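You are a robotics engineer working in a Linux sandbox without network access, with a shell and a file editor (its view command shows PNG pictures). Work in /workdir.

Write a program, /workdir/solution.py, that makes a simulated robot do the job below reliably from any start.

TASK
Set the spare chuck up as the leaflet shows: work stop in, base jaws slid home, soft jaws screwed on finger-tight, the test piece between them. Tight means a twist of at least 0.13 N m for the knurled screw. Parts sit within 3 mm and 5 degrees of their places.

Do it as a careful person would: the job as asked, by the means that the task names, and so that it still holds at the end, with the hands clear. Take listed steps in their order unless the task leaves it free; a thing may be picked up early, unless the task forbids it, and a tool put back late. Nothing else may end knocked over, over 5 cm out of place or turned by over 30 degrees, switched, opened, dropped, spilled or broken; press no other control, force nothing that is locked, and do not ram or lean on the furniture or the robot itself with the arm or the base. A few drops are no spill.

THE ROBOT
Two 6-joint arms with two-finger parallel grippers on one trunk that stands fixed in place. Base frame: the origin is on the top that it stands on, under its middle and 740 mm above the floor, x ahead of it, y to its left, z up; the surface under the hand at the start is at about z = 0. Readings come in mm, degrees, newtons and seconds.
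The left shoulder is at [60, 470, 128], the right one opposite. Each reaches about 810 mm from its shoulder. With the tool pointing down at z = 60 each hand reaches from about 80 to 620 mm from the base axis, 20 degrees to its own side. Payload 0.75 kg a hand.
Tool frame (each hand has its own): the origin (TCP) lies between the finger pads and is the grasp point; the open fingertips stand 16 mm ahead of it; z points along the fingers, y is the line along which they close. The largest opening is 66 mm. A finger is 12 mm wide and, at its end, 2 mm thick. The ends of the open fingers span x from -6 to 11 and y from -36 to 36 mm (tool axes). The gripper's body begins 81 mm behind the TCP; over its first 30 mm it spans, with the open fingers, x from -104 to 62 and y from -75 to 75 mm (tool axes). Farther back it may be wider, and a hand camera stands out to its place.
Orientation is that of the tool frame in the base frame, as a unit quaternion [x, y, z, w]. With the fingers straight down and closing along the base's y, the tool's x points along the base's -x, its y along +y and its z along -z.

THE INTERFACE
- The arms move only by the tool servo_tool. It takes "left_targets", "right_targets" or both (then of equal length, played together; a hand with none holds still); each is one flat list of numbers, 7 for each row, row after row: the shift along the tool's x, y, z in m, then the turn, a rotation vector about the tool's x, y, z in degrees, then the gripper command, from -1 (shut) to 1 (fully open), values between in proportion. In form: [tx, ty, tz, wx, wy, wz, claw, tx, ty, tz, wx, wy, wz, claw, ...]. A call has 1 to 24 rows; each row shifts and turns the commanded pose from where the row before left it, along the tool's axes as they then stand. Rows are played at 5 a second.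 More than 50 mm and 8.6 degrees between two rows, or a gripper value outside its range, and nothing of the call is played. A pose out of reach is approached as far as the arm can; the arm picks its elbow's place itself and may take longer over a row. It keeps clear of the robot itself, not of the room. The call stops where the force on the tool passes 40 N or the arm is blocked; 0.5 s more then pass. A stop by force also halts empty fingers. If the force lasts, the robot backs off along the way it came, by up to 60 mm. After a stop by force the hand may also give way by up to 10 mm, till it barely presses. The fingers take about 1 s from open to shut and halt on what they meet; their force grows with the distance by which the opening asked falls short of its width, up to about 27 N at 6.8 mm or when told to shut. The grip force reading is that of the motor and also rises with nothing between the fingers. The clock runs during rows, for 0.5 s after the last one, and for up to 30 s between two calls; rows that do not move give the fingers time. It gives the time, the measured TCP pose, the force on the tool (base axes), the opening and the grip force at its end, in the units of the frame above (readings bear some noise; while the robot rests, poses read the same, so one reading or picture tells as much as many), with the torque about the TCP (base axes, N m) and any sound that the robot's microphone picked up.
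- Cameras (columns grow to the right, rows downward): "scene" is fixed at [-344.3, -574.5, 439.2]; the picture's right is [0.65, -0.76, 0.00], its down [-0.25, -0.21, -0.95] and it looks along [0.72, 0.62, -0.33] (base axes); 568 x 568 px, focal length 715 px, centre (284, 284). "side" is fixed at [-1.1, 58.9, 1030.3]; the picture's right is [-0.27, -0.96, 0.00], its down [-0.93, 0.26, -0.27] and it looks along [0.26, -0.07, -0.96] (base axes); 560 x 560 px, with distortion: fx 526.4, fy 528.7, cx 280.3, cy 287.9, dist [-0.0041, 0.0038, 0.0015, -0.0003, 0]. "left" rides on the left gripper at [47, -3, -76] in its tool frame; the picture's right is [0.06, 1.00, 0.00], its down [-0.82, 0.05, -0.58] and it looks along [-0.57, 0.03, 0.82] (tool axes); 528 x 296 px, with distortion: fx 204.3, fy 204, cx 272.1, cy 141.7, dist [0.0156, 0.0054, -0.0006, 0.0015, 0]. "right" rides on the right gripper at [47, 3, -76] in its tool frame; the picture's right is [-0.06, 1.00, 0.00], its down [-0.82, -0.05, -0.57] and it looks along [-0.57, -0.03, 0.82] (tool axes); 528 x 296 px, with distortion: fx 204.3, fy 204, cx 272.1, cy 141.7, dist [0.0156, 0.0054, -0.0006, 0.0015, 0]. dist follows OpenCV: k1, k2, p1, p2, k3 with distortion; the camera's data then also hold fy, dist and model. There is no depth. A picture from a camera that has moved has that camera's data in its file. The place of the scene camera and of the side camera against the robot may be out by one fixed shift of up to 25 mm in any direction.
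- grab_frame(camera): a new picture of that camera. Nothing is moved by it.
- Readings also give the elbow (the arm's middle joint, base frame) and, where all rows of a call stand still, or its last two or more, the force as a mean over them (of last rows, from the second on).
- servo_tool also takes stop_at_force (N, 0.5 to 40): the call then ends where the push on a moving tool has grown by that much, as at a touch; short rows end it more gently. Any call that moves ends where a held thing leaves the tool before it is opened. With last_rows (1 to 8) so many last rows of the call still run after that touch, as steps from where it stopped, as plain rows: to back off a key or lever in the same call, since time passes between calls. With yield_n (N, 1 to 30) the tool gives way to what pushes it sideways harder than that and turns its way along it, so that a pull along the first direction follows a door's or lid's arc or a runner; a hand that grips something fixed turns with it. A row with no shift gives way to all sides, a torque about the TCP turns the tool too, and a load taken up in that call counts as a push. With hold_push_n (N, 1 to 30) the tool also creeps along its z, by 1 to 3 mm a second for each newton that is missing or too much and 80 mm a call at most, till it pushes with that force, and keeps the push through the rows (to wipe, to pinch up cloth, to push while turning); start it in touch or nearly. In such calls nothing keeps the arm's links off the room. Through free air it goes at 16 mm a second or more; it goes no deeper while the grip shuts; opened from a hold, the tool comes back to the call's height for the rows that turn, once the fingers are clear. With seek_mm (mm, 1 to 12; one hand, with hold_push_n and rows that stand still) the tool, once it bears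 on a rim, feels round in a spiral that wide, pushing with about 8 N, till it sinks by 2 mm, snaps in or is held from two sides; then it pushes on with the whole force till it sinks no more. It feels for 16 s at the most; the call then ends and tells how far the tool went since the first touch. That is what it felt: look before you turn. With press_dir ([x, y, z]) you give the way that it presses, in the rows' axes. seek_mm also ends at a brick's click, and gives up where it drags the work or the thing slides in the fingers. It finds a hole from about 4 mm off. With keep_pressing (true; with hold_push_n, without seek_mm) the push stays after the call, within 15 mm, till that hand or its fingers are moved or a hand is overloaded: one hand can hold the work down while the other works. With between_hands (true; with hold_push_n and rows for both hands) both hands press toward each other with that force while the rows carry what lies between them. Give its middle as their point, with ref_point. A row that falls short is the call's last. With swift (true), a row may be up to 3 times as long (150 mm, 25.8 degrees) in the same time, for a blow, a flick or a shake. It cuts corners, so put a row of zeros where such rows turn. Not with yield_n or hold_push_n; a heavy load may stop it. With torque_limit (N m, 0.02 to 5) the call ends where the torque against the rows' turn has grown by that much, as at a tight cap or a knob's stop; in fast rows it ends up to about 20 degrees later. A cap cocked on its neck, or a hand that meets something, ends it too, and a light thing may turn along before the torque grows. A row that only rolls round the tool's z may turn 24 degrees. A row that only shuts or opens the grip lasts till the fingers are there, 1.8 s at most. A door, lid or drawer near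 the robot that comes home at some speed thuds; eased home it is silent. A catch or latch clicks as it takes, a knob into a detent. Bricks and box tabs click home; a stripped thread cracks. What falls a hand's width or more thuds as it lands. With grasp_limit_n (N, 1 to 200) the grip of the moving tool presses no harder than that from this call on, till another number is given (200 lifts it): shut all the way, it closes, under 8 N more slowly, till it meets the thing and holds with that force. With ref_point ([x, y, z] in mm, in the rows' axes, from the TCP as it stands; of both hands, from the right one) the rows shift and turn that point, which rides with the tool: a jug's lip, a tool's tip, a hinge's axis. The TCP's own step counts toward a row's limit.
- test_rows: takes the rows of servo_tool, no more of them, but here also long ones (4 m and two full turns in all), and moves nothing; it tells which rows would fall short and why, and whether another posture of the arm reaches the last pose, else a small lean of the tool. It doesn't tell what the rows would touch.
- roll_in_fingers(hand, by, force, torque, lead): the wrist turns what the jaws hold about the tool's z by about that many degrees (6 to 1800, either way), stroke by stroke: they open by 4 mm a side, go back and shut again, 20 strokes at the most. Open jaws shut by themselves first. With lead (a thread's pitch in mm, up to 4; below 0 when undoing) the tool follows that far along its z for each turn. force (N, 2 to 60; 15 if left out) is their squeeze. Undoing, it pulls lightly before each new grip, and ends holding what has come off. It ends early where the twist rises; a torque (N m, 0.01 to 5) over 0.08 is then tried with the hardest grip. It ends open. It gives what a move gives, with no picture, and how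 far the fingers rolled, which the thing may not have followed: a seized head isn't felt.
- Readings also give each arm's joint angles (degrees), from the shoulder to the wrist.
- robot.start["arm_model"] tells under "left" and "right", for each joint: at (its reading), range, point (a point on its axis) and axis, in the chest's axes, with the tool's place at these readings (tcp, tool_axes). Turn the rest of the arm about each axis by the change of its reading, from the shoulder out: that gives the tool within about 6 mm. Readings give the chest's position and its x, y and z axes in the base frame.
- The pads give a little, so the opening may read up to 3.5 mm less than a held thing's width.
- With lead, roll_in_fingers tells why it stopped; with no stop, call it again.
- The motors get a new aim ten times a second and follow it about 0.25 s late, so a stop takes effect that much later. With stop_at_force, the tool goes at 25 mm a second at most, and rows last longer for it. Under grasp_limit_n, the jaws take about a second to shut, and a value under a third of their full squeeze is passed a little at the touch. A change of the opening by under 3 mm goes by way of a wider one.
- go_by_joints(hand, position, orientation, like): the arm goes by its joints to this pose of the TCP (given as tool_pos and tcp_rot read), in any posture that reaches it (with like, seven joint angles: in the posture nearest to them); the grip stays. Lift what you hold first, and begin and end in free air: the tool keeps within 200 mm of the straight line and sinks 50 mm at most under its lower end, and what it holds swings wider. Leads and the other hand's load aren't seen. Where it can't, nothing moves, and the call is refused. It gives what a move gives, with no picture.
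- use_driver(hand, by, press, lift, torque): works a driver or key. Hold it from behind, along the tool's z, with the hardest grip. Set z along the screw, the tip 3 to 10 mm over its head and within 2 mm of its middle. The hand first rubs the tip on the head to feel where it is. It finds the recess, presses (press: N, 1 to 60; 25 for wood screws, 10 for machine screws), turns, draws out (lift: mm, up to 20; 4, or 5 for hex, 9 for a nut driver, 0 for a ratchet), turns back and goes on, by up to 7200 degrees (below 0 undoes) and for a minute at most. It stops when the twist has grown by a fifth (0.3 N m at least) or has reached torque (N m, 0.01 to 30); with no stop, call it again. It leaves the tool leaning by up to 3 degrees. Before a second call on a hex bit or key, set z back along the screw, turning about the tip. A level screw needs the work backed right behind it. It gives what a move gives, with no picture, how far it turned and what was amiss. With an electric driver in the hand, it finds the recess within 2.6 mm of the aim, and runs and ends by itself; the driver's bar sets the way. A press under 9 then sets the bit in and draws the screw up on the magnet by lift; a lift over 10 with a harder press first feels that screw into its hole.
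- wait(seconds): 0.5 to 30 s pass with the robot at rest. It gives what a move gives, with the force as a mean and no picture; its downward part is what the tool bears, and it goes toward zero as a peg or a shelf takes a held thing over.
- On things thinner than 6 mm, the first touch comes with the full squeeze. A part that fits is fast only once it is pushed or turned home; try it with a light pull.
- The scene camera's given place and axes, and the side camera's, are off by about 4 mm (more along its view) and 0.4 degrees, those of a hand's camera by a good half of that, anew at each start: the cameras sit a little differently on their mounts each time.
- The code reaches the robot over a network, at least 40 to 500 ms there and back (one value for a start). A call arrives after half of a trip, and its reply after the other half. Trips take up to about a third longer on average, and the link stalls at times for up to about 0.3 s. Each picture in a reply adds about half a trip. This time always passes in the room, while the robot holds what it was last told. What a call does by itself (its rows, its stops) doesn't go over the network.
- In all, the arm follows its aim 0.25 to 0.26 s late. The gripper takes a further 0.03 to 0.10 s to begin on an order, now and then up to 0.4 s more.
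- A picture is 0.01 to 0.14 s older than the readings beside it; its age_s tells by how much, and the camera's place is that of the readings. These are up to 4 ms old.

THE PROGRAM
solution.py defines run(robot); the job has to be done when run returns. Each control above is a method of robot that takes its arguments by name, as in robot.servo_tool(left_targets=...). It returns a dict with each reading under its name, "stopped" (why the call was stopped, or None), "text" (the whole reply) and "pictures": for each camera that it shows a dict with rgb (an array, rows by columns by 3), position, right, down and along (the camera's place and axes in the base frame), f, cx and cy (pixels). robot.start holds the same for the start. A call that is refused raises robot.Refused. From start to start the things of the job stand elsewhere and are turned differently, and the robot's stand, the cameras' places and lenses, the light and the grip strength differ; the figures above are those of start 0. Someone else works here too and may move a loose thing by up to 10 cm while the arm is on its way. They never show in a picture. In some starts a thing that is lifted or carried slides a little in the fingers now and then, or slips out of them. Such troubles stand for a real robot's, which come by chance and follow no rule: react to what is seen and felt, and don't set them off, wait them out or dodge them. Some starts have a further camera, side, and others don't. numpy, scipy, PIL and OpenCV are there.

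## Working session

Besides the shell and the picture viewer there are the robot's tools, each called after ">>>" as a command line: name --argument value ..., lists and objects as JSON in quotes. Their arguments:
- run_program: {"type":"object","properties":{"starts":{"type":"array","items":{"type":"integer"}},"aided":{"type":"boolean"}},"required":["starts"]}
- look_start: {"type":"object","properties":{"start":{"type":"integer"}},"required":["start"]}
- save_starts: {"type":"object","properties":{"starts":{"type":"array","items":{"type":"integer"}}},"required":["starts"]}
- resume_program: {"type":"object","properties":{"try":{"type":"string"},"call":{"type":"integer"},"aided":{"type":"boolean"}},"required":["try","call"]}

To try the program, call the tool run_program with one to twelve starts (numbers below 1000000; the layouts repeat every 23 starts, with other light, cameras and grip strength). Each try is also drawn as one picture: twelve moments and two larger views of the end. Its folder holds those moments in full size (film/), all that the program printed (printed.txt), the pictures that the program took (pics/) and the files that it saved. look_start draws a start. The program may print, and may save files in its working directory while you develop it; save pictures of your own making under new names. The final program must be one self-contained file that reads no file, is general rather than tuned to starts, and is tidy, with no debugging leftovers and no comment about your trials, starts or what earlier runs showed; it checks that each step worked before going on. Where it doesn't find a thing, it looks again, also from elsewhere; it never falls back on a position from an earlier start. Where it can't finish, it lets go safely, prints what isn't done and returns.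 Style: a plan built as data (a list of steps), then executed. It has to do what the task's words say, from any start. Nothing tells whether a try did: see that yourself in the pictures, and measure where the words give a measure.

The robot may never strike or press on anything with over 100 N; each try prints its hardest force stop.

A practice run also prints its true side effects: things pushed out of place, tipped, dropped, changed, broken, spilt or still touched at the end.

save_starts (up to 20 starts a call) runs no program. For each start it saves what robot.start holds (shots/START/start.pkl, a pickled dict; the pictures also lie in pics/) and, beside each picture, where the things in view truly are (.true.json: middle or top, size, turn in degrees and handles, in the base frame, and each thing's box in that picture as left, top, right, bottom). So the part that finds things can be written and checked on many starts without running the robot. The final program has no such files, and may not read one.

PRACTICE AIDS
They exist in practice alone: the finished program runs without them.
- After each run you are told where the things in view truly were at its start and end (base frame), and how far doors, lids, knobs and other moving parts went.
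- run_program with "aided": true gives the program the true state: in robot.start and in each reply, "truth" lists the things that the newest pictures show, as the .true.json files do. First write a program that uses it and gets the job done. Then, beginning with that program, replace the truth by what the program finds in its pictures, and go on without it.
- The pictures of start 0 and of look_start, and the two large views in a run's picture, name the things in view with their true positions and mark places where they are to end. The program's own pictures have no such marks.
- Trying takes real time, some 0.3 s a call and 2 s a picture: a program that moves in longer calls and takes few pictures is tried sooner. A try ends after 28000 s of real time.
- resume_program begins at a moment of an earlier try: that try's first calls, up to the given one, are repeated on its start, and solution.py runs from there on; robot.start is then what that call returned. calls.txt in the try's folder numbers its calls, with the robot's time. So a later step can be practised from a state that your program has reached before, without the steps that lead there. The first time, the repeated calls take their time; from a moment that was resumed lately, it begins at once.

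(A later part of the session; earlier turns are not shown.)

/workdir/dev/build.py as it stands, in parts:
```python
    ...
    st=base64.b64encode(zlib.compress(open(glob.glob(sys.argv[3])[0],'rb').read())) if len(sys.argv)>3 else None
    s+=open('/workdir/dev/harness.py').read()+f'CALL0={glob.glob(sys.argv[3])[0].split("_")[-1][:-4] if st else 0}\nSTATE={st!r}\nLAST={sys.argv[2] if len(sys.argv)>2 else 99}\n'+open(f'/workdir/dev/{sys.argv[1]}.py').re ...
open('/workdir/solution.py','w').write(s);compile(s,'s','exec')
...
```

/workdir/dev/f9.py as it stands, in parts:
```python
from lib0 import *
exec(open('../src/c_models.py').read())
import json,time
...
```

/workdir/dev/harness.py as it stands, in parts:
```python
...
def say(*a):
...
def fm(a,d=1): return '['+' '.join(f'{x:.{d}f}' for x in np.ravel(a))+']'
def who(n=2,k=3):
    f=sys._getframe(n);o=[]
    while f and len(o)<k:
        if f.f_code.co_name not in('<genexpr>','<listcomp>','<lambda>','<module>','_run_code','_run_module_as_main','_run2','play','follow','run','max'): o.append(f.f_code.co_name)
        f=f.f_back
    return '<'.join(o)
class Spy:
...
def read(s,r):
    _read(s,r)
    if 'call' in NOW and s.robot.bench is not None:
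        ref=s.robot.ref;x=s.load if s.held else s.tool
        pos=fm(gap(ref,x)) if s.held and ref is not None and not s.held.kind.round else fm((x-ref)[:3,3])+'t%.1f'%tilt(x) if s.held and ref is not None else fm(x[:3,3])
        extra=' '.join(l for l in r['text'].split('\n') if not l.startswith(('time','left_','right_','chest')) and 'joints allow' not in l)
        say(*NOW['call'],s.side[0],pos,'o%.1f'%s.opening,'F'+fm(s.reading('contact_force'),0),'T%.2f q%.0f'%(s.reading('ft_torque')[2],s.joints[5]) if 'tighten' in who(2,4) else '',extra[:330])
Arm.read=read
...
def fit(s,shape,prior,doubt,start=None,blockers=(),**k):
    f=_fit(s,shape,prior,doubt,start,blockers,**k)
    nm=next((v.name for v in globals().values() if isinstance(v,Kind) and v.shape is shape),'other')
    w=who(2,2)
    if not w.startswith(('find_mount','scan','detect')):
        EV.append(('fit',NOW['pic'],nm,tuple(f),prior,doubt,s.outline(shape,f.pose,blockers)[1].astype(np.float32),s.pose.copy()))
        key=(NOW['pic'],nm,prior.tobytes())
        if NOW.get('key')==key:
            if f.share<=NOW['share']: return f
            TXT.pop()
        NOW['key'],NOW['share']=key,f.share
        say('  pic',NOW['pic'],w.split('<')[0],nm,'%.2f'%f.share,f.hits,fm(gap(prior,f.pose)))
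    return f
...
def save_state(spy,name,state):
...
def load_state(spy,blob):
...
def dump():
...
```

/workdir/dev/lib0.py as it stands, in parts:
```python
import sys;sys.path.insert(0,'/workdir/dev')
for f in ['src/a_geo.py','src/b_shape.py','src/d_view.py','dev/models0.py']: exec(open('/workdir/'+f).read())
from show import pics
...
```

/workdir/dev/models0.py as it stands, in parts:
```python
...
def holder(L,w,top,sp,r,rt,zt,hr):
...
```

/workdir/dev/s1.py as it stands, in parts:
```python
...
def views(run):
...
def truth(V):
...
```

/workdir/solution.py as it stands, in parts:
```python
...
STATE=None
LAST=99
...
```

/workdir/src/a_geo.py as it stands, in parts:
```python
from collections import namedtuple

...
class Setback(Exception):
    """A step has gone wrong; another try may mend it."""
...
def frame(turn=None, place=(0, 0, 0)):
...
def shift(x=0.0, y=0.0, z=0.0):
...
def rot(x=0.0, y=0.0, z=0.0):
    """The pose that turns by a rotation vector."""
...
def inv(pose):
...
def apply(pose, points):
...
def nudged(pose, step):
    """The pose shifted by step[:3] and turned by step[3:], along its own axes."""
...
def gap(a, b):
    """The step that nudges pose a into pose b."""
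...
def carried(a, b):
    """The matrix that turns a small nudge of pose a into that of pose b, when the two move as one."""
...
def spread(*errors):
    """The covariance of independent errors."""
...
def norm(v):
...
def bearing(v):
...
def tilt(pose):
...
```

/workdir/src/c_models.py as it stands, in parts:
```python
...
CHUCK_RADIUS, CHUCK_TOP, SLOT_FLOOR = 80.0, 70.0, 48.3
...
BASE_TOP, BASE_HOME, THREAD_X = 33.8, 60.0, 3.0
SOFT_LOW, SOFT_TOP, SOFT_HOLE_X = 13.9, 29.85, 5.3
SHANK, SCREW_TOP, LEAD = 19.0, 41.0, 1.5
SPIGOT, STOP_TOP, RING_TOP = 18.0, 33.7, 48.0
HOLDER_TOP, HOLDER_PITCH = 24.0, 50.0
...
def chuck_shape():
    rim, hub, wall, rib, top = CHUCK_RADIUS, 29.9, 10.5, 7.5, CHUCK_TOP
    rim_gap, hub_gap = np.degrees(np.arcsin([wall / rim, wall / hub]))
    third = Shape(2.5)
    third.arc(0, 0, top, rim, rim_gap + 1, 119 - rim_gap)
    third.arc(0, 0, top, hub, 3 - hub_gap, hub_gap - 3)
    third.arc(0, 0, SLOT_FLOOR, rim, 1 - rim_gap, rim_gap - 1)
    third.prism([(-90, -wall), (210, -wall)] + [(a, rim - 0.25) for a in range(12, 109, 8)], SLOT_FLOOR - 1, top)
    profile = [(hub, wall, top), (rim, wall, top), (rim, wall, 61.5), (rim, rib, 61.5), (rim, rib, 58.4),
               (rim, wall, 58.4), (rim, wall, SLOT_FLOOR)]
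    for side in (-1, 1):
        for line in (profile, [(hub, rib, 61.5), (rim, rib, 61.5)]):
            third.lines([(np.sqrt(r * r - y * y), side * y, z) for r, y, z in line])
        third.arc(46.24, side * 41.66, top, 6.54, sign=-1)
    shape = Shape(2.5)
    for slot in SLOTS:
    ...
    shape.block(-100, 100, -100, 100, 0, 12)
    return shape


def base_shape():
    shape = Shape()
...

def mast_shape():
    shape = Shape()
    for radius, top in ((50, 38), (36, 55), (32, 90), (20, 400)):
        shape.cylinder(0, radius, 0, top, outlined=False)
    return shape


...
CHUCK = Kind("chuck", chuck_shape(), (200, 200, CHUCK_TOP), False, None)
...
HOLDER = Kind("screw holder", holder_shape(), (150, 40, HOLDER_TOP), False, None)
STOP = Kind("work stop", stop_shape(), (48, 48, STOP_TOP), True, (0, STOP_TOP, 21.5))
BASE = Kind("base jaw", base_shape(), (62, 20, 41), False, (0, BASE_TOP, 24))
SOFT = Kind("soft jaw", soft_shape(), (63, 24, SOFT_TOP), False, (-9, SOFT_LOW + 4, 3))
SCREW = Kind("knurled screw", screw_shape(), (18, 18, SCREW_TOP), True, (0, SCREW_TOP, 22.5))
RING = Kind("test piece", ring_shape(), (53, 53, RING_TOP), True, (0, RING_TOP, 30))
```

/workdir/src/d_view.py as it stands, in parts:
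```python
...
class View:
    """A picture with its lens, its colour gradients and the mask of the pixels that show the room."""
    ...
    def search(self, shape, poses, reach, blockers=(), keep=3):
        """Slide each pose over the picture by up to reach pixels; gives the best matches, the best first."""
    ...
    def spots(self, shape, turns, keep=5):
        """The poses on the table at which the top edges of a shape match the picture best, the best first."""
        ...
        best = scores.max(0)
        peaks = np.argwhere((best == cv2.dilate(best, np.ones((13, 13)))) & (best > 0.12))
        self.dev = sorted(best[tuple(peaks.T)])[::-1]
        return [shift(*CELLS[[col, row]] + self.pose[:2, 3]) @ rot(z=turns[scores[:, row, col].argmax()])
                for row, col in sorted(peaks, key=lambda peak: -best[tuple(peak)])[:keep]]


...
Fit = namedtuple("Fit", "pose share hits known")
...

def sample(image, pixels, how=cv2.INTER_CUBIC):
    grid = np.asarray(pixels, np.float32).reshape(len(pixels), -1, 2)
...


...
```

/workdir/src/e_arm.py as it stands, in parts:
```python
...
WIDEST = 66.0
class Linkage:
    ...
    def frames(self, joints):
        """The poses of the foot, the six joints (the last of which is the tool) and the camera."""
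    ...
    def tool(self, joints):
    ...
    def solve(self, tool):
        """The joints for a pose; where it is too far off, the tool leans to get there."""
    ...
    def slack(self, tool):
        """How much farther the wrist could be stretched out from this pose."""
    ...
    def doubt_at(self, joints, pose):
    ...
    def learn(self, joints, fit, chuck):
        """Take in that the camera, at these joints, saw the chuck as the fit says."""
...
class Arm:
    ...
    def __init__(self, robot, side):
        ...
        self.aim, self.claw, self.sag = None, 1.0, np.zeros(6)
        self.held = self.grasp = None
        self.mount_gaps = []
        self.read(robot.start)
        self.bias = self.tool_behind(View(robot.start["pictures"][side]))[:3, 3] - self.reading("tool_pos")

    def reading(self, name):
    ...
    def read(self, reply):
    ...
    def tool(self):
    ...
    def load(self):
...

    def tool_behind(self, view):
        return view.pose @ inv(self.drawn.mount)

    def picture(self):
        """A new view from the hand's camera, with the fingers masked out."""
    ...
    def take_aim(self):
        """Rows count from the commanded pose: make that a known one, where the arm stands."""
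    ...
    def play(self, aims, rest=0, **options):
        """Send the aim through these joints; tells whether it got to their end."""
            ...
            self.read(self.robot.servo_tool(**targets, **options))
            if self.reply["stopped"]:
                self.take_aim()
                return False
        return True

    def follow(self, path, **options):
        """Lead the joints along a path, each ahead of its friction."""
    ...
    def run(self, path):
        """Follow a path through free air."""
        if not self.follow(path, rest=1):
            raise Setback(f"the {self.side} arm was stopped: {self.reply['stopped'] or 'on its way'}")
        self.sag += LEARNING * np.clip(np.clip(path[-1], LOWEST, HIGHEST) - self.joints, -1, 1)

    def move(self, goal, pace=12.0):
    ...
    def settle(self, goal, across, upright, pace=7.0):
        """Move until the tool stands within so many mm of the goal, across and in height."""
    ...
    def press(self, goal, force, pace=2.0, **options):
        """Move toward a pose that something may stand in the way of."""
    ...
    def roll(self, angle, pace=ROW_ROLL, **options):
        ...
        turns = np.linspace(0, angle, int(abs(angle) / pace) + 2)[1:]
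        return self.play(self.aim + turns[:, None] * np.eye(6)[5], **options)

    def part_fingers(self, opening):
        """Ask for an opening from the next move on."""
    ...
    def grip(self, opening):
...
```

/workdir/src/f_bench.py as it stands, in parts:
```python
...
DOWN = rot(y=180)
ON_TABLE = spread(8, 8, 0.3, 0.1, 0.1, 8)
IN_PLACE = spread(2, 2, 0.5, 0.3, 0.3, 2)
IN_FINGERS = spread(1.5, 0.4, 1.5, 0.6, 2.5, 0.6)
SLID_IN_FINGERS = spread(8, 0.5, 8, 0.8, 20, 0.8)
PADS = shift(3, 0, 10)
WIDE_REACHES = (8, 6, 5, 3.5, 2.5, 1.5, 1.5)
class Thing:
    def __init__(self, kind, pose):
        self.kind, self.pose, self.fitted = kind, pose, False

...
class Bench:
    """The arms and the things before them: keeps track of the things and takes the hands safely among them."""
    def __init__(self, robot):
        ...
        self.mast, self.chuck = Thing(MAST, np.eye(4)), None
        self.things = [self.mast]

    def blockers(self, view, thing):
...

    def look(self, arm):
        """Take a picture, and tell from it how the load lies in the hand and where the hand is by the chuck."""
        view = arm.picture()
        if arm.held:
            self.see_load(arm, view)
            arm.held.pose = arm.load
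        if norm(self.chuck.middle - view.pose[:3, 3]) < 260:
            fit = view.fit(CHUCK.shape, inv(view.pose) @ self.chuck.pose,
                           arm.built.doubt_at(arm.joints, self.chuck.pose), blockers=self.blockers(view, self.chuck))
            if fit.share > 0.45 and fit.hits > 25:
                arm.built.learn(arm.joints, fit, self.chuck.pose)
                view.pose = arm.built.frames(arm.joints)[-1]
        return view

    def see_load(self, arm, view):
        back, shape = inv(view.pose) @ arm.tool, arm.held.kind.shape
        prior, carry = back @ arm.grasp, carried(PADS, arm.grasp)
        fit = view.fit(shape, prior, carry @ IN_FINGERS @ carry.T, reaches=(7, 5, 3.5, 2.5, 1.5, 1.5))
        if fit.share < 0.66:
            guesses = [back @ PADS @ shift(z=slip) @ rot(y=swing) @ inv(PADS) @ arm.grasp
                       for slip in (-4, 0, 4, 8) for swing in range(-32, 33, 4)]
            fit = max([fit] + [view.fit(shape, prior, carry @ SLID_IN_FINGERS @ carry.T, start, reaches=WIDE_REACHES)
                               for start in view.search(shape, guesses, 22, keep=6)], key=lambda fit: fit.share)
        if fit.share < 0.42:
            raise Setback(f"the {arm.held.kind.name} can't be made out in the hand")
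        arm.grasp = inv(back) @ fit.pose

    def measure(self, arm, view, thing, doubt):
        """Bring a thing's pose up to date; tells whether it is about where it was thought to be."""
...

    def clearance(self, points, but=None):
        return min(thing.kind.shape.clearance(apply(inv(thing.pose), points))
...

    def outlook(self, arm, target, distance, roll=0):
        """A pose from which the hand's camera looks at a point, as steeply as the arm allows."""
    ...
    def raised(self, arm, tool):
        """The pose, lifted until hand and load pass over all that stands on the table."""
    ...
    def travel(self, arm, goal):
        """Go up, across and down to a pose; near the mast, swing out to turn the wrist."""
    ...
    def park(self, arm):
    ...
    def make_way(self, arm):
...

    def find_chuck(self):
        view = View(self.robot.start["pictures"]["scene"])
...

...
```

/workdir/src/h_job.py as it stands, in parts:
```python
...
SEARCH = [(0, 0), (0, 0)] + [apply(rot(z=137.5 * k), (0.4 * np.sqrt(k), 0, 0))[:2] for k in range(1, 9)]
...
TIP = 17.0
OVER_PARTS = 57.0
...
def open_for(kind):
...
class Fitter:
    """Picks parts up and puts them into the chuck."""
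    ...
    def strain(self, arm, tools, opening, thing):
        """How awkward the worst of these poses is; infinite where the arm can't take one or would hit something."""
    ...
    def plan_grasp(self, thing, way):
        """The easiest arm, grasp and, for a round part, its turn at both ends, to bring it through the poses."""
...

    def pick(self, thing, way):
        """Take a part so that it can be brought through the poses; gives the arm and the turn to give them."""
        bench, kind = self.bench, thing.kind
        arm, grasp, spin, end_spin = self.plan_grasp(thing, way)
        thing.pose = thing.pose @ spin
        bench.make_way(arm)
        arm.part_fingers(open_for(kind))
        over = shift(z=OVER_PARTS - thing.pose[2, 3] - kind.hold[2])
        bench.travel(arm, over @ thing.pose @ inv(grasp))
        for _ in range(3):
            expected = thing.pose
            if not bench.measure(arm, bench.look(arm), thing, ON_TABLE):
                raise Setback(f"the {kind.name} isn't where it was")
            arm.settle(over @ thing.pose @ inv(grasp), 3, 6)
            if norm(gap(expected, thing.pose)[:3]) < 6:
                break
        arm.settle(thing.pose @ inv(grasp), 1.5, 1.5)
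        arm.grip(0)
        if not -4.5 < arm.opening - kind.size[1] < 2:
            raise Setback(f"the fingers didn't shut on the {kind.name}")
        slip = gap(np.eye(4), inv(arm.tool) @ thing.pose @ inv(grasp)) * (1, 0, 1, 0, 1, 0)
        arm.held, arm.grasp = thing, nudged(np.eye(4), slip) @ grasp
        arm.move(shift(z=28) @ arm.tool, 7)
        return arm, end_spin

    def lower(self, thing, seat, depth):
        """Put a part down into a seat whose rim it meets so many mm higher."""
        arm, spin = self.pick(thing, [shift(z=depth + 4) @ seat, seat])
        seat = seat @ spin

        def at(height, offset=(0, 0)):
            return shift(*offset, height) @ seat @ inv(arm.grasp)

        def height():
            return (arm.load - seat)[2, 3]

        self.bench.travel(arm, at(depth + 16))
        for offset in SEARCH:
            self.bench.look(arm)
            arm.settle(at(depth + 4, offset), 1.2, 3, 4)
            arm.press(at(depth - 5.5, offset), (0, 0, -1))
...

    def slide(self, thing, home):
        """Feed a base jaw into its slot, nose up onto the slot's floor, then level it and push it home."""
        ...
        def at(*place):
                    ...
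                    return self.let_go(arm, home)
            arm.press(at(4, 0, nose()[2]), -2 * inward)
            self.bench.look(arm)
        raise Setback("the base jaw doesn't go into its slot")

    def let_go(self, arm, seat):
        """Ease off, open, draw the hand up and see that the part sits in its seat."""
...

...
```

```bash
cd /workdir && python3 - <<'E'
s=open('src/d_view.py').read()
s=s.replace("        self.dev = sorted(best[tuple(peaks.T)])[::-1]\n","").replace("(best > 0.12)","(best > 0.17)")
open('src/d_view.py','w').write(s)

s=open('src/b_shape.py').read()
s=s.rstrip('\n')+'''


class Toppled:
    """A shape that lies at a pose in a new frame."""

    def __init__(self, shape, pose):
        self.shape, self.pose, self.back = shape, pose, inv(pose)

    def clearance(self, points):
        return self.shape.clearance(apply(self.back, points))

    def hides(self, points, eye, margin):
        return self.shape.hides(apply(self.back, points), apply(self.back, eye), margin)

    def seen_from(self, eye):
        points, ways, signs = self.shape.seen_from(apply(self.back, eye))
        return apply(self.pose, points), ways @ self.pose[:3, :3].T, signs
'''
open('src/b_shape.py','w').write(s)

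s=open('src/c_models.py').read()
s=s.replace("\n\n\n\ndef mast_shape","\n\ndef mast_shape").replace("    return shape\n\ndef mast","    return shape\n\n\ndef mast")
s=s.rstrip('\n')+'''
STOCK = {STOP.name: 1, BASE.name: 3, SOFT.name: 3, HOLDER.name: 1, SCREW.name: 3, RING.name: 1}
STANDING = [STOP, BASE, SOFT, HOLDER, RING]
'''
open('src/c_models.py','w').write(s)

s=open('src/e_arm.py').read()
s=s.replace('''            if self.reply["stopped"]:
                self.take_aim()
                return False
        return True
''','''            self.halt = self.reply["stopped"]
            if self.halt:
                self.take_aim()
            if self.held and not self.grips(self.held.kind):
                raise Setback(f"the {self.held.kind.name} has slipped from the fingers")
            if self.halt:
                return False
        return True
''')
s=s.replace("self.held = self.grasp = None","self.held = self.grasp = self.halt = None")
s=s.replace("""{self.reply['stopped'] or 'on its way'}""","{self.halt}")
s=s.replace('''    def tool_behind(''','''    def grips(self, kind):
        return -4.5 < self.opening - kind.size[1] < 2

    def tool_behind(''')
open('src/e_arm.py','w').write(s)

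s=open('src/f_bench.py').read()
a=s.index('    def measure(');b=s.index('    def clearance(')
s=s[:a]+'''    def match(self, arm, view, thing, doubt, reach):
        """The best fit of a thing within reach pixels of where it is thought to be."""
        shape, blockers, fits = thing.kind.shape, self.blockers(view, thing), []
        for turn in (0, 180) if thing.kind is BASE else (0,):
            pose = thing.pose @ rot(z=turn)
            prior, leeway = inv(view.pose) @ pose, doubt + arm.built.doubt_at(arm.joints, pose)
            starts = [prior] + (view.search(shape, [prior], reach, blockers) if reach else [])
            fits += [view.fit(shape, prior, leeway, start, blockers) for start in starts]
        return best_of(fits)

    def measure(self, arm, thing, doubt):
        """Bring a thing's pose up to date from a new picture; tells whether it was there."""
        view = self.look(arm)
        fit = self.match(arm, view, thing, doubt, 20)
        if fit.share > 0.45:
            thing.pose = view.pose @ fit.pose
        return fit.share > 0.45

'''+s[b:]
a=s.index('    def look(');b=s.index('    def match(')
s=s[:a]+'''    def look(self, arm):
        """Take a picture, and tell from it where the hand is by the chuck and how the load lies in the hand."""
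        view = arm.picture()
        if arm.held:
            self.see_load(arm, view)
        if norm(self.chuck.middle - view.pose[:3, 3]) < 260:
            fit = view.fit(CHUCK.shape, inv(view.pose) @ self.chuck.pose,
                           arm.built.doubt_at(arm.joints, self.chuck.pose), blockers=self.blockers(view, self.chuck))
            if fit.share > 0.45 and fit.hits > 25:
                arm.built.learn(arm.joints, fit, self.chuck.pose)
                view.pose = arm.built.frames(arm.joints)[-1]
        return view

    def see_load(self, arm, view):
        back, shape = inv(view.pose) @ arm.tool, arm.held.kind.shape
        prior, carry = back @ arm.grasp, carried(PADS, arm.grasp)
        fit = view.fit(shape, prior, carry @ IN_FINGERS @ carry.T, reaches=(7, 5, 3.5, 2.5, 1.5, 1.5))
        if fit.share < 0.66:
            guesses = [back @ PADS @ shift(z=slip) @ rot(y=swing) @ inv(PADS) @ arm.grasp
                       for slip in (-4, 0, 4, 8) for swing in range(-32, 33, 4)]
            fit = best_of([fit] + [view.fit(shape, prior, carry @ SLID_IN_FINGERS @ carry.T, start, (), WIDE_REACHES)
                                   for start in view.search(shape, guesses, 22, keep=6)])
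        arm.load_seen = fit.share > 0.42
        if arm.load_seen:
            arm.grasp = inv(back) @ fit.pose
        arm.held.pose = arm.load

'''+s[b:]
a=s.index('    def find_chuck(')
s=s[:a].rstrip()+'\n'
s=s.replace('''        self.things = [self.mast]
''','''        self.things = [self.mast]
''')
open('src/f_bench.py','w').write(s)
s=open('src/d_view.py').read()
s=s.replace('''def sample(''','''def best_of(fits):
    return max(fits, key=lambda fit: fit.share, default=Fit(np.eye(4), 0.0, 0, None))


def sample(''')
open('src/d_view.py','w').write(s)
s=open('src/e_arm.py').read()
s=s.replace("        self.mount_gaps = []\n","        self.mount_gaps, self.load_seen = [], False\n")
open('src/e_arm.py','w').write(s)
E
cat > src/g_find.py <<'E'


# ---------------------------------------------------------------- finding things

WORKSPACE = np.array([260.0, 30, CHUCK_TOP])
# Each sweep gives the hand's x, the ys at which it looks, and whether it looks inward (1) or outward (-1).
SWEEPS = [(270, (420, 330, 240, 150, 60, -60, -150, -240, -330), 1),
          (210, (-465, -375, -285, -195, -105, 105, 195, 285, 375, 465), 1),
          (290, (400, 300, 200, 100, 10, -100, -200, -300, -400), -1)]


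class Scout:
    """Finds the chuck, tunes the arms on it, and finds the parts that lie about."""

    def __init__(self, bench):
        self.bench = bench
        self.hint = max(SWEEPS[0][1])

    def overviews(self):
        bench = self.bench
        for camera in ("scene", "side"):
            if camera in bench.robot.start["pictures"]:
                yield View(bench.robot.start["pictures"][camera])
        for arm in bench.arms:
            bench.make_way(arm)
            for roll in (0, 70, -70):
                bench.travel(arm, bench.outlook(arm, WORKSPACE, 300, roll))
                yield arm.picture()

    def find_chuck(self):
        bench = self.bench
        for view in self.overviews():
            guesses = [inv(view.pose) @ shift(*WORKSPACE[:2] + (x, y)) for x in (-90, 0, 90) for y in (-80, 0, 80)]
            fit = best_of(view.fit(CHUCK.shape, pose, spread(30, 30, 30, 1, 1, 10), reaches=WIDE_REACHES)
                          for pose in view.search(CHUCK.shape, guesses, 50))
            if fit.share > 0.4:
                bench.chuck = Thing(CHUCK, set_down(view, fit.pose, CHUCK_TOP))
                bench.things = [bench.mast, bench.chuck]
                if all(self.calibrate(arm) for arm in bench.arms[::-1]):
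                    over = bench.chuck.pose @ shift(z=CHUCK_TOP) @ DOWN
                    offsets = [(over - arm.drawn.tool(arm.built.solve(over)))[:2, 3] for arm in bench.arms]
                    bench.mast.pose = shift(*np.mean(offsets, 0))
                    return
        raise Setback("the chuck can't be found")

    def calibrate(self, arm):
        """Learn an arm's errors from views of the chuck; tells whether it was seen."""
        bench, chuck = self.bench, self.bench.chuck.pose
        bench.make_way(arm)
        for distance, roll in ((270, 0), (190, 70), (190, -70)):
            bench.travel(arm, bench.outlook(arm, apply(chuck, (0, 0, CHUCK_TOP)), distance, roll))
            view = arm.picture()
            prior, doubt = inv(view.pose) @ chuck, arm.built.doubt_at(arm.joints, chuck)
            guesses = [prior @ shift(z=z) @ rot(z=turn) for z in (-10, 0, 10) for turn in range(-12, 13, 6)]
            fit = best_of(view.fit(CHUCK.shape, prior, doubt, start, (), WIDE_REACHES)
                          for start in view.search(CHUCK.shape, guesses, 70))
            if fit.share > 0.5:
                if not any(other.built.sightings for other in bench.arms):
                    chuck[:] = shift(*(view.pose @ fit.pose)[:2, 3]) @ rot(z=bearing(chuck[:, 0]))
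                arm.built.learn(arm.joints, fit, chuck)
            if not arm.built.sightings:
                return False
        return True

    def lose(self, thing):
        """Forget where a part is; a screw may have been moved along with its holder."""
        kin = (SCREW, HOLDER) if thing.kind is SCREW else ()
        self.bench.things = [other for other in self.bench.things
                             if other is not thing and (other.fitted or not any(other.kind is kind for kind in kin))]
        self.hint = thing.pose[1, 3]

    def loose(self, kind):
        """A part of this kind that isn't in the chuck yet."""
        def at_hand():
            return [thing for thing in self.bench.things if thing.kind.name == kind.name and not thing.fitted]

        if self.hint is not None or not at_hand():
            self.survey()
        if not at_hand():
            raise Setback(f"no {kind.name} can be found")
        return min(at_hand(), key=lambda thing: norm(thing.middle - self.bench.chuck.middle))

    def survey(self):
        """Sweep the hands' cameras over the table until no part is missing."""
        bench, hint, self.hint = self.bench, self.hint or 0, None
        glimpses, found = [], []
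        for x, ys, way in SWEEPS:
            for y in sorted(ys, key=lambda y: (y * hint < 0, abs(y - way * np.sign(y) * 40 - hint))):
                if missing(bench.things + found):
                    arm = bench.arms[y < 0]
                    bench.make_way(arm)
                    arm.part_fingers(WIDEST)
                    bench.travel(arm, shift(x, y, 210) @ rot(z=-90 * way * np.sign(y)) @ DOWN)
                    view = arm.picture()
                    for kind in STANDING:
                        if kind.name in missing(bench.things):
                            glimpses += self.scan(arm, view, kind)
                    found = self.sift(glimpses)
        bench.things += found

    def scan(self, arm, view, kind, guesses=None):
        """The things of a kind that a picture seems to show, each with the weight of the evidence."""
        glimpses = []
        for guess in guesses or view.spots(kind.shape, [0] if kind.round else range(0, 360, 6)):
            thing = Thing(kind, guess)
            if not any(overlap(thing, other) for other in self.bench.things):
                fit = self.bench.match(arm, view, thing, ON_TABLE, 0)
                whole = len(kind.shape.seen_from(inv(fit.pose)[:3, 3])[0])
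                weight = min(fit.share, fit.hits / (0.85 * whole)) - 0.42
                if weight > 0:
                    thing.pose = set_down(view, fit.pose, kind.size[2], guess[2, 3])
                    glimpses.append((weight, thing))
                if kind is HOLDER and fit.share > 0.5:
                    holes = [view.pose @ fit.pose @ shift(k * HOLDER_PITCH) for k in (-1, 0, 1)]
                    glimpses += self.scan(arm, view, SCREW, [shift(*hole[:2, 3], HOLDER_TOP - SHANK) for hole in holes])
        return glimpses

    def sift(self, glimpses):
        """The best attested things that there is room and stock for."""
        def evidence(thing):
            return sum(weight for weight, other in glimpses
                       if other.kind is thing.kind and norm(other.middle - thing.middle) < 8)

        found = []
        for _, thing in sorted(glimpses, key=lambda glimpse: -glimpse[0] - evidence(glimpse[1])):
            known = self.bench.things + found
            if (evidence(thing) > 0.2 and thing.kind.name in missing(known)
                    and not any(overlap(thing, other) for other in known)):
                found.append(thing)
        return found


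def missing(things):
    return [name for name, count in STOCK.items() if sum(thing.kind.name == name for thing in things) < count]


def overlap(thing, other):
    if {thing.kind.name, other.kind.name} == {SCREW.name, HOLDER.name}:
        return False
    middle = apply(inv(other.pose), thing.middle)
    return (np.abs(middle) < np.array(other.kind.size) / 2 + 5)[:2].all()


def set_down(view, pose, height, floor=0.0):
    """The upright pose on a floor that shows its point at this height on the same ray as the pose does."""
    eye, pose = view.pose[:3, 3], view.pose @ pose
    ray = apply(pose, (0, 0, height)) - eye
    return shift(*(eye + ray * (floor + height - eye[2]) / ray[2])[:2], floor) @ rot(z=bearing(pose[:, 0]))
E
cat > dev/s3.py <<'E'
# offline replay of the survey on run 016
import sys;sys.argv=sys.argv[:1]
exec(open('/workdir/dev/s1.py').read().split('def job')[0])
import io
def state(run,n):
    class U(pickle.Unpickler):
        def persistent_load(s,k): return None if k=='robot' else globals()[k]
    return U(open(glob.glob(f'{run}/state_{n}_*')[0],'rb')).load()
def job(run):
    V=views(run);T=truth(V);b=state(run,0)[0];S=Scout(b);G=[];t0=time.time()
    for i in range(6,15):
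        v=V[i];arm=b.arms[v.side=='right'];arm.joints=v.joints
        for k in STANDING: G+=S.scan(arm,v,k)
        F=S.sift(G)
        if not missing(F): break
    o=[]
    for t in F:
        d=min([gap(p,t.pose) for n,p in T if n==t.kind.name],key=lambda g:norm(g[:3]))
        o.append('%s %.2f e%.0f%s'%(t.kind.name[:3],sum(w for w,x in G if x.kind is t.kind and norm(x.middle-t.middle)<8),norm(d[:3]),'/%.0f'%d[5] if t.kind in(BASE,SOFT) else ''))
    return f'{run[-2:]} pics {i} {time.time()-t0:.0f}s {missing(F)} '+'; '.join(sorted(o))
if __name__=='__main__':
    from multiprocessing import Pool
    print('\n'.join(Pool(2).map(job,sorted(glob.glob('/workdir/runs/016_*')))))
E
python3 dev/s3.py
```

```text
t1 pics 14 36s [] bas 0.30 e2/1; bas 0.41 e2/1; bas 0.52 e3/-1; knu 1.00 e0; knu 1.03 e1; knu 1.16 e0; scr 1.75 e2; sof 0.31 e0/1; sof 0.61 e1/0; sof 0.95 e1/-0; tes 0.89 e1; wor 1.45 e1
11 pics 14 36s [] bas 0.62 e1/-0; bas 0.73 e1/0; bas 0.87 e1/-0; knu 0.26 e2; knu 0.34 e1; knu 0.61 e1; scr 0.48 e0; sof 0.44 e0/0; sof 0.75 e0/-1; sof 1.38 e1/-0; tes 0.69 e1; wor 1.40 e2
14 pics 10 19s [] bas 0.41 e1/-0; bas 0.62 e1/0; bas 0.92 e0/-0; knu 0.24 e2; knu 0.28 e2; knu 0.29 e2; scr 0.49 e1; sof 0.34 e1/-0; sof 0.49 e1/-1; sof 0.80 e1/0; tes 0.41 e1; wor 1.28 e1
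19 pics 13 32s [] bas 0.22 e1/0; bas 0.28 e2/-0; bas 0.86 e1/-0; knu 0.40 e1; knu 0.54 e3; knu 0.57 e2; scr 0.35 e1; sof 0.43 e1/1; sof 0.76 e1/-1; sof 0.96 e1/1; tes 0.47 e2; wor 0.87 e1
22 pics 14 36s ['knurled screw'] bas 0.30 e2/-0; bas 0.48 e2/-0; bas 1.24 e0/0; knu 0.51 e1; knu 0.52 e0; scr 0.76 e2; sof 1.77 e1/0; sof 2.19 e2/0; sof 2.38 e1/0; tes 0.71 e2; wor 0.43 e1
t3 pics 14 34s ['knurled screw'] bas 0.59 e2/0; bas 0.78 e1/-0; bas 1.13 e1/-0; knu 0.41 e3; knu 0.45 e3; scr 0.31 e4; sof 0.47 e2/0; sof 2.00 e1/-0; sof 2.20 e2/0; tes 0.39 e3; wor 0.76 e3
t4 pics 14 35s [] bas 0.59 e3/0; bas 0.79 e3/-0; bas 1.60 e1/-1; knu 0.34 e0; knu 0.42 e0; knu 0.78 e0; scr 0.27 e6; sof 0.35 e1/-0; sof 0.84 e3/0; sof 1.80 e3/-1; tes 0.43 e2; wor 0.80 e2
t6 pics 13 30s [] bas 0.20 e1/-0; bas 0.34 e0/-0; bas 0.48 e0/-1; knu 0.48 e1; knu 0.91 e1; knu 1.06 e1; scr 0.82 e2; sof 0.44 e1/0; sof 0.75 e2/-1; sof 1.79 e1/0; tes 0.33 e2; wor 1.31 e2
t8 pics 14 33s ['base jaw'] bas 0.72 e3/1; bas 0.74 e2/1; knu 0.37 e3; knu 0.37 e4; knu 0.51 e3; scr 0.43 e2; sof 1.83 e3/1; sof 2.37 e1/1; sof 2.90 e2/-0; tes 0.38 e4; wor 0.42 e3
t9 pics 14 34s ['knurled screw'] bas 0.37 e1/0; bas 0.73 e1/0; bas 0.74 e1/1; knu 0.33 e2; knu 0.44 e2; scr 0.46 e2; sof 0.40 e1/-0; sof 0.41 e1/0; sof 0.54 e1/-0; tes 0.89 e1; wor 2.00 e0
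```

```bash
cd /workdir && python3 - <<'E'
s=open('src/g_find.py').read()
s=s.replace("(420, 330, 240, 150, 60, -60, -150, -240, -330)","(460, 380, 300, 220, 140, 60, -60, -140, -220, -300, -380)").replace("(-465, -375, -285, -195, -105, 105, 195, 285, 375, 465)","(500, 420, 340, 260, 180, 100, -100, -180, -260, -340, -420, -500)")
open('src/g_find.py','w').write(s)
s=open('src/h_job.py').read()
s=s.replace('''    def __init__(self, bench):
        self.bench = bench
''','''    def __init__(self, bench, scout):
        self.bench, self.scout = bench, scout
''')
a=s.index('    def pick(');b=s.index('    def lower(')
s=s[:a]+'''    def pick(self, thing, way):
        """Take a part so that it can be brought through the poses; gives the arm and the turn to give them."""
        bench, kind = self.bench, thing.kind
        over = shift(z=max(OVER_PARTS - thing.pose[2, 3], kind.size[2] + 12) - kind.hold[2])
        for _ in range(3):
            arm, grasp, spin, end_spin = self.plan_grasp(thing, way)
            expected = thing.pose = thing.pose @ spin
            bench.make_way(arm)
            arm.part_fingers(open_for(kind))
            bench.travel(arm, over @ thing.pose @ inv(grasp))
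            if not bench.measure(arm, thing, ON_TABLE):
                self.scout.lose(thing)
                raise Setback(f"the {kind.name} isn't where it was")
            if np.abs(gap(expected, thing.pose)).max() < 8:
                break
        arm.settle(over @ thing.pose @ inv(grasp), 3, 6)
        arm.settle(thing.pose @ inv(grasp), 1.5, 1.5)
        arm.grip(0)
        if not arm.grips(kind):
            raise Setback(f"the fingers didn't shut on the {kind.name}")
        slip = gap(np.eye(4), inv(arm.tool) @ thing.pose @ inv(grasp)) * (1, 0, 1, 0, 1, 0)
        arm.held, arm.grasp = thing, nudged(np.eye(4), slip) @ grasp
        if thing.pose[2, 3] < HOLDER_TOP:
            thing.origin = thing.pose
        arm.move(shift(z=28) @ arm.tool, 7)
        return arm, end_spin

    def check_load(self, arm, seat):
        """See how the load lies in the hand, and that it can still be seated like that."""
        self.bench.look(arm)
        if not arm.load_seen or self.strain(arm, [shift(z=3) @ seat @ inv(arm.grasp)], arm.opening, arm.held) == np.inf:
            raise Setback(f"the {arm.held.kind.name} has shifted too far in the fingers")

'''+s[b:]
s=s.replace('''        for offset in SEARCH:
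            self.bench.look(arm)
''','''        for offset in SEARCH:
            self.check_load(arm, seat)
''')
s=s.replace('''        self.bench.look(arm)
        arm.settle(at(4, 0, 32, 5), 2, 5)''','''        self.check_load(arm, home)
        arm.settle(at(4, 0, 32, 5), 2, 5)''')
s=s.replace('''-2 * inward)
            self.bench.look(arm)''','''-2 * inward)
            self.check_load(arm, home)''')
a=s.index('    def let_go(')
s=s[:a]+'''    def release(self, arm):
        """Ease off, open and draw the hand up."""
        thing = arm.held
        arm.follow([arm.joints])
        thing.pose, arm.held = arm.load, None
        arm.grip(thing.kind.size[1] + 8)
        arm.move(shift(z=thing.kind.size[2] - thing.kind.hold[2] + 10) @ arm.tool, 7)
        arm.grip(WIDEST)
        return thing

    def let_go(self, arm, seat):
        """Release the load and see that it sits in its seat."""
        thing = self.release(arm)
        thing.pose = seat
        if not self.bench.measure(arm, thing, IN_PLACE):
            self.scout.lose(thing)
            raise Setback(f"the {thing.kind.name} can't be seen in its place")
        if norm(thing.middle - apply(seat, (0, 0, thing.kind.size[2] / 2))) > 3.5 or tilt(thing.pose) > 4:
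            raise Setback(f"the {thing.kind.name} doesn't sit in its place")
        thing.fitted = True

    def put_back(self, arm):
        """Set the load down where it was taken from."""
        spot = arm.held.origin @ inv(arm.grasp)
        self.bench.travel(arm, shift(z=25) @ spot)
        arm.press(spot, (0, 0, -4), 3)
        self.release(arm)

    def recover(self):
        """After a setback, empty the hands and lift them clear."""
        for arm in self.bench.arms:
            if arm.held and arm.grips(arm.held.kind):
                self.put_back(arm)
            elif arm.held:
                self.scout.lose(arm.held)
                arm.held = None
            if arm.aim is not None:
                arm.grip(min(arm.opening + 8, WIDEST))
                arm.move(self.bench.raised(arm, arm.tool))


# ---------------------------------------------------------------- the screws

TIGHT = 0.13
STROKE = 330.0
STEP_TOP = SLOT_FLOOR + BASE_TOP + SOFT_TOP
SCREWED_DOWN = SLOT_FLOOR + BASE_TOP + SOFT_LOW - SHANK
ON_THREAD = spread(2, 2, 2, 1, 1, 1)
AROUND_SCREW = 25.0


class Screwing:
    """A hand over a screw that stands in its jaw."""

    def __init__(self, bench, screw, slot):
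        self.bench, self.screw = bench, screw
        self.slot = bench.chuck.pose @ rot(z=slot)
        self.arm = max(bench.arms, key=lambda arm: arm.built.slack(self.over(0)))

    @property
    def head(self):
        """The screw's head in the frame of its slot."""
        return apply(inv(self.slot) @ self.screw.pose, (0, 0, SCREW_TOP - 4))

    @property
    def jaw_out(self):
        return self.head[0] - THREAD_X - BASE_HOME

    @property
    def thread_left(self):
        return self.screw.pose[2, 3] - SCREWED_DOWN

    def over(self, height):
        """Over the screw, with the fingertips so high above the jaw's step."""
        return self.slot @ shift(*self.head[:2], STEP_TOP + height + TIP) @ DOWN

    def wound_back(self, height):
        return self.over(height) @ rot(z=-STROKE / 2 - self.arm.built.solve(self.over(height))[5])

    def lengthwise(self, height):
        """With the fingers closing along the slot, where the jaw can't slide out from between them."""
        return min((self.over(height) @ rot(z=turn) @ shift(-1.5) for turn in (-90, 90)),
                   key=lambda tool: abs(self.arm.built.solve(tool)[5]))

    def approach(self, tool):
        self.bench.make_way(self.arm)
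        self.arm.part_fingers(AROUND_SCREW)
        self.bench.travel(self.arm, tool)
        self.measure()

    def measure(self):
        if not self.bench.measure(self.arm, self.screw, ON_THREAD):
            raise Setback("the screw can't be seen in its jaw")

    def take(self, tool):
        self.arm.settle(tool, 0.8, 1.2)
        self.arm.grip(0)
        if not self.arm.grips(SCREW):
            raise Setback("the fingers didn't shut on the screw")

    def leave(self):
        self.arm.grip(AROUND_SCREW - 1)
        self.arm.move(shift(z=12) @ self.arm.tool)

    def run_down(self):
        """Turn stroke by stroke, slowly toward the end, until the head bears on the jaw."""
        arm = self.arm
        self.approach(self.wound_back(16))
        for _ in range(9):
            quick = np.clip((self.thread_left - 1.5) / LEAD * 360, 0, STROKE)
            self.take(self.wound_back(0))
            arm.press(arm.tool, (0, 0, -2))
            free = arm.roll(quick, torque_limit=0.07) and arm.roll(STROKE - quick, 8, torque_limit=0.07)
            self.leave()
            self.measure()
            if not free and self.thread_left < 2:
                return
            arm.roll(-STROKE / 2 - arm.joints[5])
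        raise Setback("the screw doesn't run down")

    def tighten(self):
        """Twist until the wrist has twice felt the twist asked for, each time on until the fingers slip."""
        arm, felt = self.arm, 0
        for _ in range(6):
            self.approach(self.lengthwise(12) @ rot(z=-30))
            self.take(self.lengthwise(-1) @ rot(z=-30))
            arm.follow([arm.joints])
            end = arm.joints[5] + 60
            felt += not arm.roll(40, 3, torque_limit=TIGHT)
            arm.roll(end - arm.joints[5], 4)
            self.leave()
            if felt == 2:
                return
        raise Setback("the screw doesn't get tight")

    def shift_jaw(self, least, most):
        """Have the jaw stand between so many mm out from its end stop; the shutting fingers draw it along."""
        for _ in range(5):
            self.approach(self.lengthwise(14))
            if least < self.jaw_out < most:
                return
            step = np.clip(most - 1.2 - self.jaw_out, -5, 5)
            self.arm.grip(AROUND_SCREW + 2 * abs(step))
            self.take(shift(*step * self.slot[:3, 0]) @ self.lengthwise(1))
            self.leave()
        raise Setback("the jaw doesn't stay at home")
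'''
open('src/h_job.py','w').write(s)
s=open('src/f_bench.py').read()
s=s.replace("self.kind, self.pose, self.fitted = kind, pose, False","self.kind, self.pose, self.origin, self.fitted = kind, pose, pose, False")
open('src/f_bench.py','w').write(s)
s=open('src/e_arm.py').read()
s=s.replace("        return self.play(self.aim + turns","        return abs(angle) < 1 or self.play(self.aim + turns")
open('src/e_arm.py','w').write(s)
E
cat > src/i_plan.py <<'E'


# ---------------------------------------------------------------- the plan

class Job:
    """The steps of the leaflet."""

    def __init__(self, robot):
        self.bench = Bench(robot)
        self.scout = Scout(self.bench)
        self.fitter = Fitter(self.bench, self.scout)
        self.stacks = {slot: [] for slot in SLOTS}

    def find_chuck(self):
        self.scout.find_chuck()

    def fit_stop(self):
        self.fitter.lower(self.scout.loose(STOP), self.bench.chuck.pose @ shift(z=CHUCK_TOP - SPIGOT), SPIGOT)

    def fit_base_jaw(self, slot):
        jaw = self.scout.loose(BASE)
        self.fitter.slide(jaw, self.bench.chuck.pose @ rot(z=slot) @ shift(BASE_HOME, 0, SLOT_FLOOR))
        self.stacks[slot].append(jaw)

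    def stack(self, slot, kind, spot, height, depth):
        """Lower a part to a height, over a spot of the part that went into this slot last."""
        below, thing = self.stacks[slot][-1].pose, self.scout.loose(kind)
        self.fitter.lower(thing, shift(*apply(below, spot)[:2], height) @ rot(z=bearing(below[:, 0])), depth)
        self.stacks[slot].append(thing)

    def fit_soft_jaw(self, slot):
        self.stack(slot, SOFT, (THREAD_X - SOFT_HOLE_X, 0, BASE_TOP), SLOT_FLOOR + BASE_TOP, BASE.size[2] - BASE_TOP)

    def set_screw(self, slot):
        self.stack(slot, SCREW, (SOFT_HOLE_X, 0, SOFT_LOW), SLOT_FLOOR + BASE_TOP, SOFT_LOW)

    def screwing(self, slot):
        return Screwing(self.bench, self.stacks[slot][-1], slot)

    def run_screw_down(self, slot):
        self.screwing(slot).run_down()

    def tighten_screw(self, slot):
        self.screwing(slot).tighten()

    def leave_room(self, slot):
        self.screwing(slot).shift_jaw(0.4, 2.5)

    def fit_test_piece(self):
        floor = CHUCK_TOP - SPIGOT + STOP_TOP
        self.fitter.lower(self.scout.loose(RING), self.bench.chuck.pose @ shift(z=floor), STEP_TOP - floor)

    def close_jaw(self, slot):
        self.screwing(slot).shift_jaw(-3, 2)

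    def withdraw(self):
        for arm in self.bench.arms:
            self.bench.park(arm)


Step = namedtuple("Step", "what action arguments", defaults=[()])


def for_each_slot(*steps):
    return [Step(f"{what} (slot {number})", action, (slot,))
            for number, slot in enumerate(SLOTS, 1) for what, action in steps]


PLAN = [
    Step("find the chuck", Job.find_chuck),
    Step("put the work stop in", Job.fit_stop),
    *for_each_slot(("slide a base jaw home", Job.fit_base_jaw)),
    *for_each_slot(("put a soft jaw on", Job.fit_soft_jaw)),
    *for_each_slot(("set a screw in", Job.set_screw)),
    *for_each_slot(("run the screw down", Job.run_screw_down),
                   ("tighten the screw", Job.tighten_screw),
                   ("leave room for the test piece", Job.leave_room)),
    Step("put the test piece between the jaws", Job.fit_test_piece),
    *for_each_slot(("see that the jaw is home", Job.close_jaw)),
    Step("take the hands away", Job.withdraw),
]
TRIES = 5


def carry_out(job, step):
    """Try a step until it has worked; tells whether it has."""
    for _ in range(TRIES):
        try:
            step.action(job, *step.arguments)
            return True
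        except Setback as setback:
            print(f"{step.what}: {setback}")
        for _ in range(3):
            with suppress(Setback):
                job.fitter.recover()
                break
    return False


def run(robot):
    job = Job(robot)
    for number, step in enumerate(PLAN):
        if not carry_out(job, step):
            with suppress(Setback):
                job.withdraw()
            print("Not done: " + "; ".join(step.what for step in PLAN[number:-1]))
            return
    print("The chuck is set up.")
E
sed -i 's/^from collections import namedtuple/from collections import namedtuple\nfrom contextlib import suppress/' src/a_geo.py
cat > dev/m1.py <<'E'
_pg=Fitter.plan_grasp
def pg(s,thing,way,*a,**k):
    t=time.process_time();c=_pg(s,thing,way,*a,**k);a=c[0];T=way[0]@c[3]@inv(c[1]);s.bench.robot.ref=way[-1]
    say('PLAN',thing.kind.name,a.side,'pitch %.0f'%np.degrees(np.arcsin(-inv(c[1])[2,0])),'slack %.0f'%a.built.slack(T),fm(a.built.solve(T),0),'cpu %.1f'%(time.process_time()-t));return c
Fitter.plan_grasp=pg
_sv=Scout.survey
def sv(s,*a):
    t=time.process_time();p=NOW['pic'];_sv(s,*a);say('SURVEY pics',p+1,NOW['pic'],'missing',missing(s.bench.things),'cpu %.0f'%(time.process_time()-t))
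Scout.survey=sv
_print=print
def print(*a): say('SETBACK',*a);_print('%.0f'%NOW['t'],*a)
def run(robot):
    spy=Spy(robot)
    try:
        if STATE: job,first=load_state(spy,STATE)
        else: job,first=Job(spy),0
        spy.bench=job.bench
        for i,step in list(enumerate(PLAN))[first:LAST]:
            save_state(spy,i,(job,i));say('STEP',step.what)
            if 'HOOK' in globals(): HOOK(job,i)
            if not carry_out(job,step): print('GAVE UP at',i);break
        else: save_state(spy,LAST,(job,LAST))
    except Exception: print(traceback.format_exc()[-700:])
    finally: dump()
E
python3 - <<'E'
s=open('/workdir/dev/harness.py').read()
s=s.replace("""'T%.2f q%.0f'%(s.reading('ft_torque')[2],s.joints[5]) if 'tighten' in who(2,4) else ''""","""'T%.2f q%.0f g%.0f'%(s.reading('ft_torque')[2],s.joints[5],s.reading('finger_force')) if 'tighten' in who(2,4) or 'run_down' in who(2,4) else ''""")
s=s.replace("""    w=who(2,2)
    if not w.startswith(('find_mount','scan','detect')):""","""    w=who(2,2)
    if not w.startswith(('find_mount','scan','detect')):""")
s=s.replace("'run','max')","'run','max','best_of','match')")
s=s.replace("key=(NOW['pic'],nm,prior.tobytes())","key=(NOW['pic'],nm)")
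open('/workdir/dev/harness.py','w').write(s)
E
python3 dev/build.py m1
```

```text
(no output)
```

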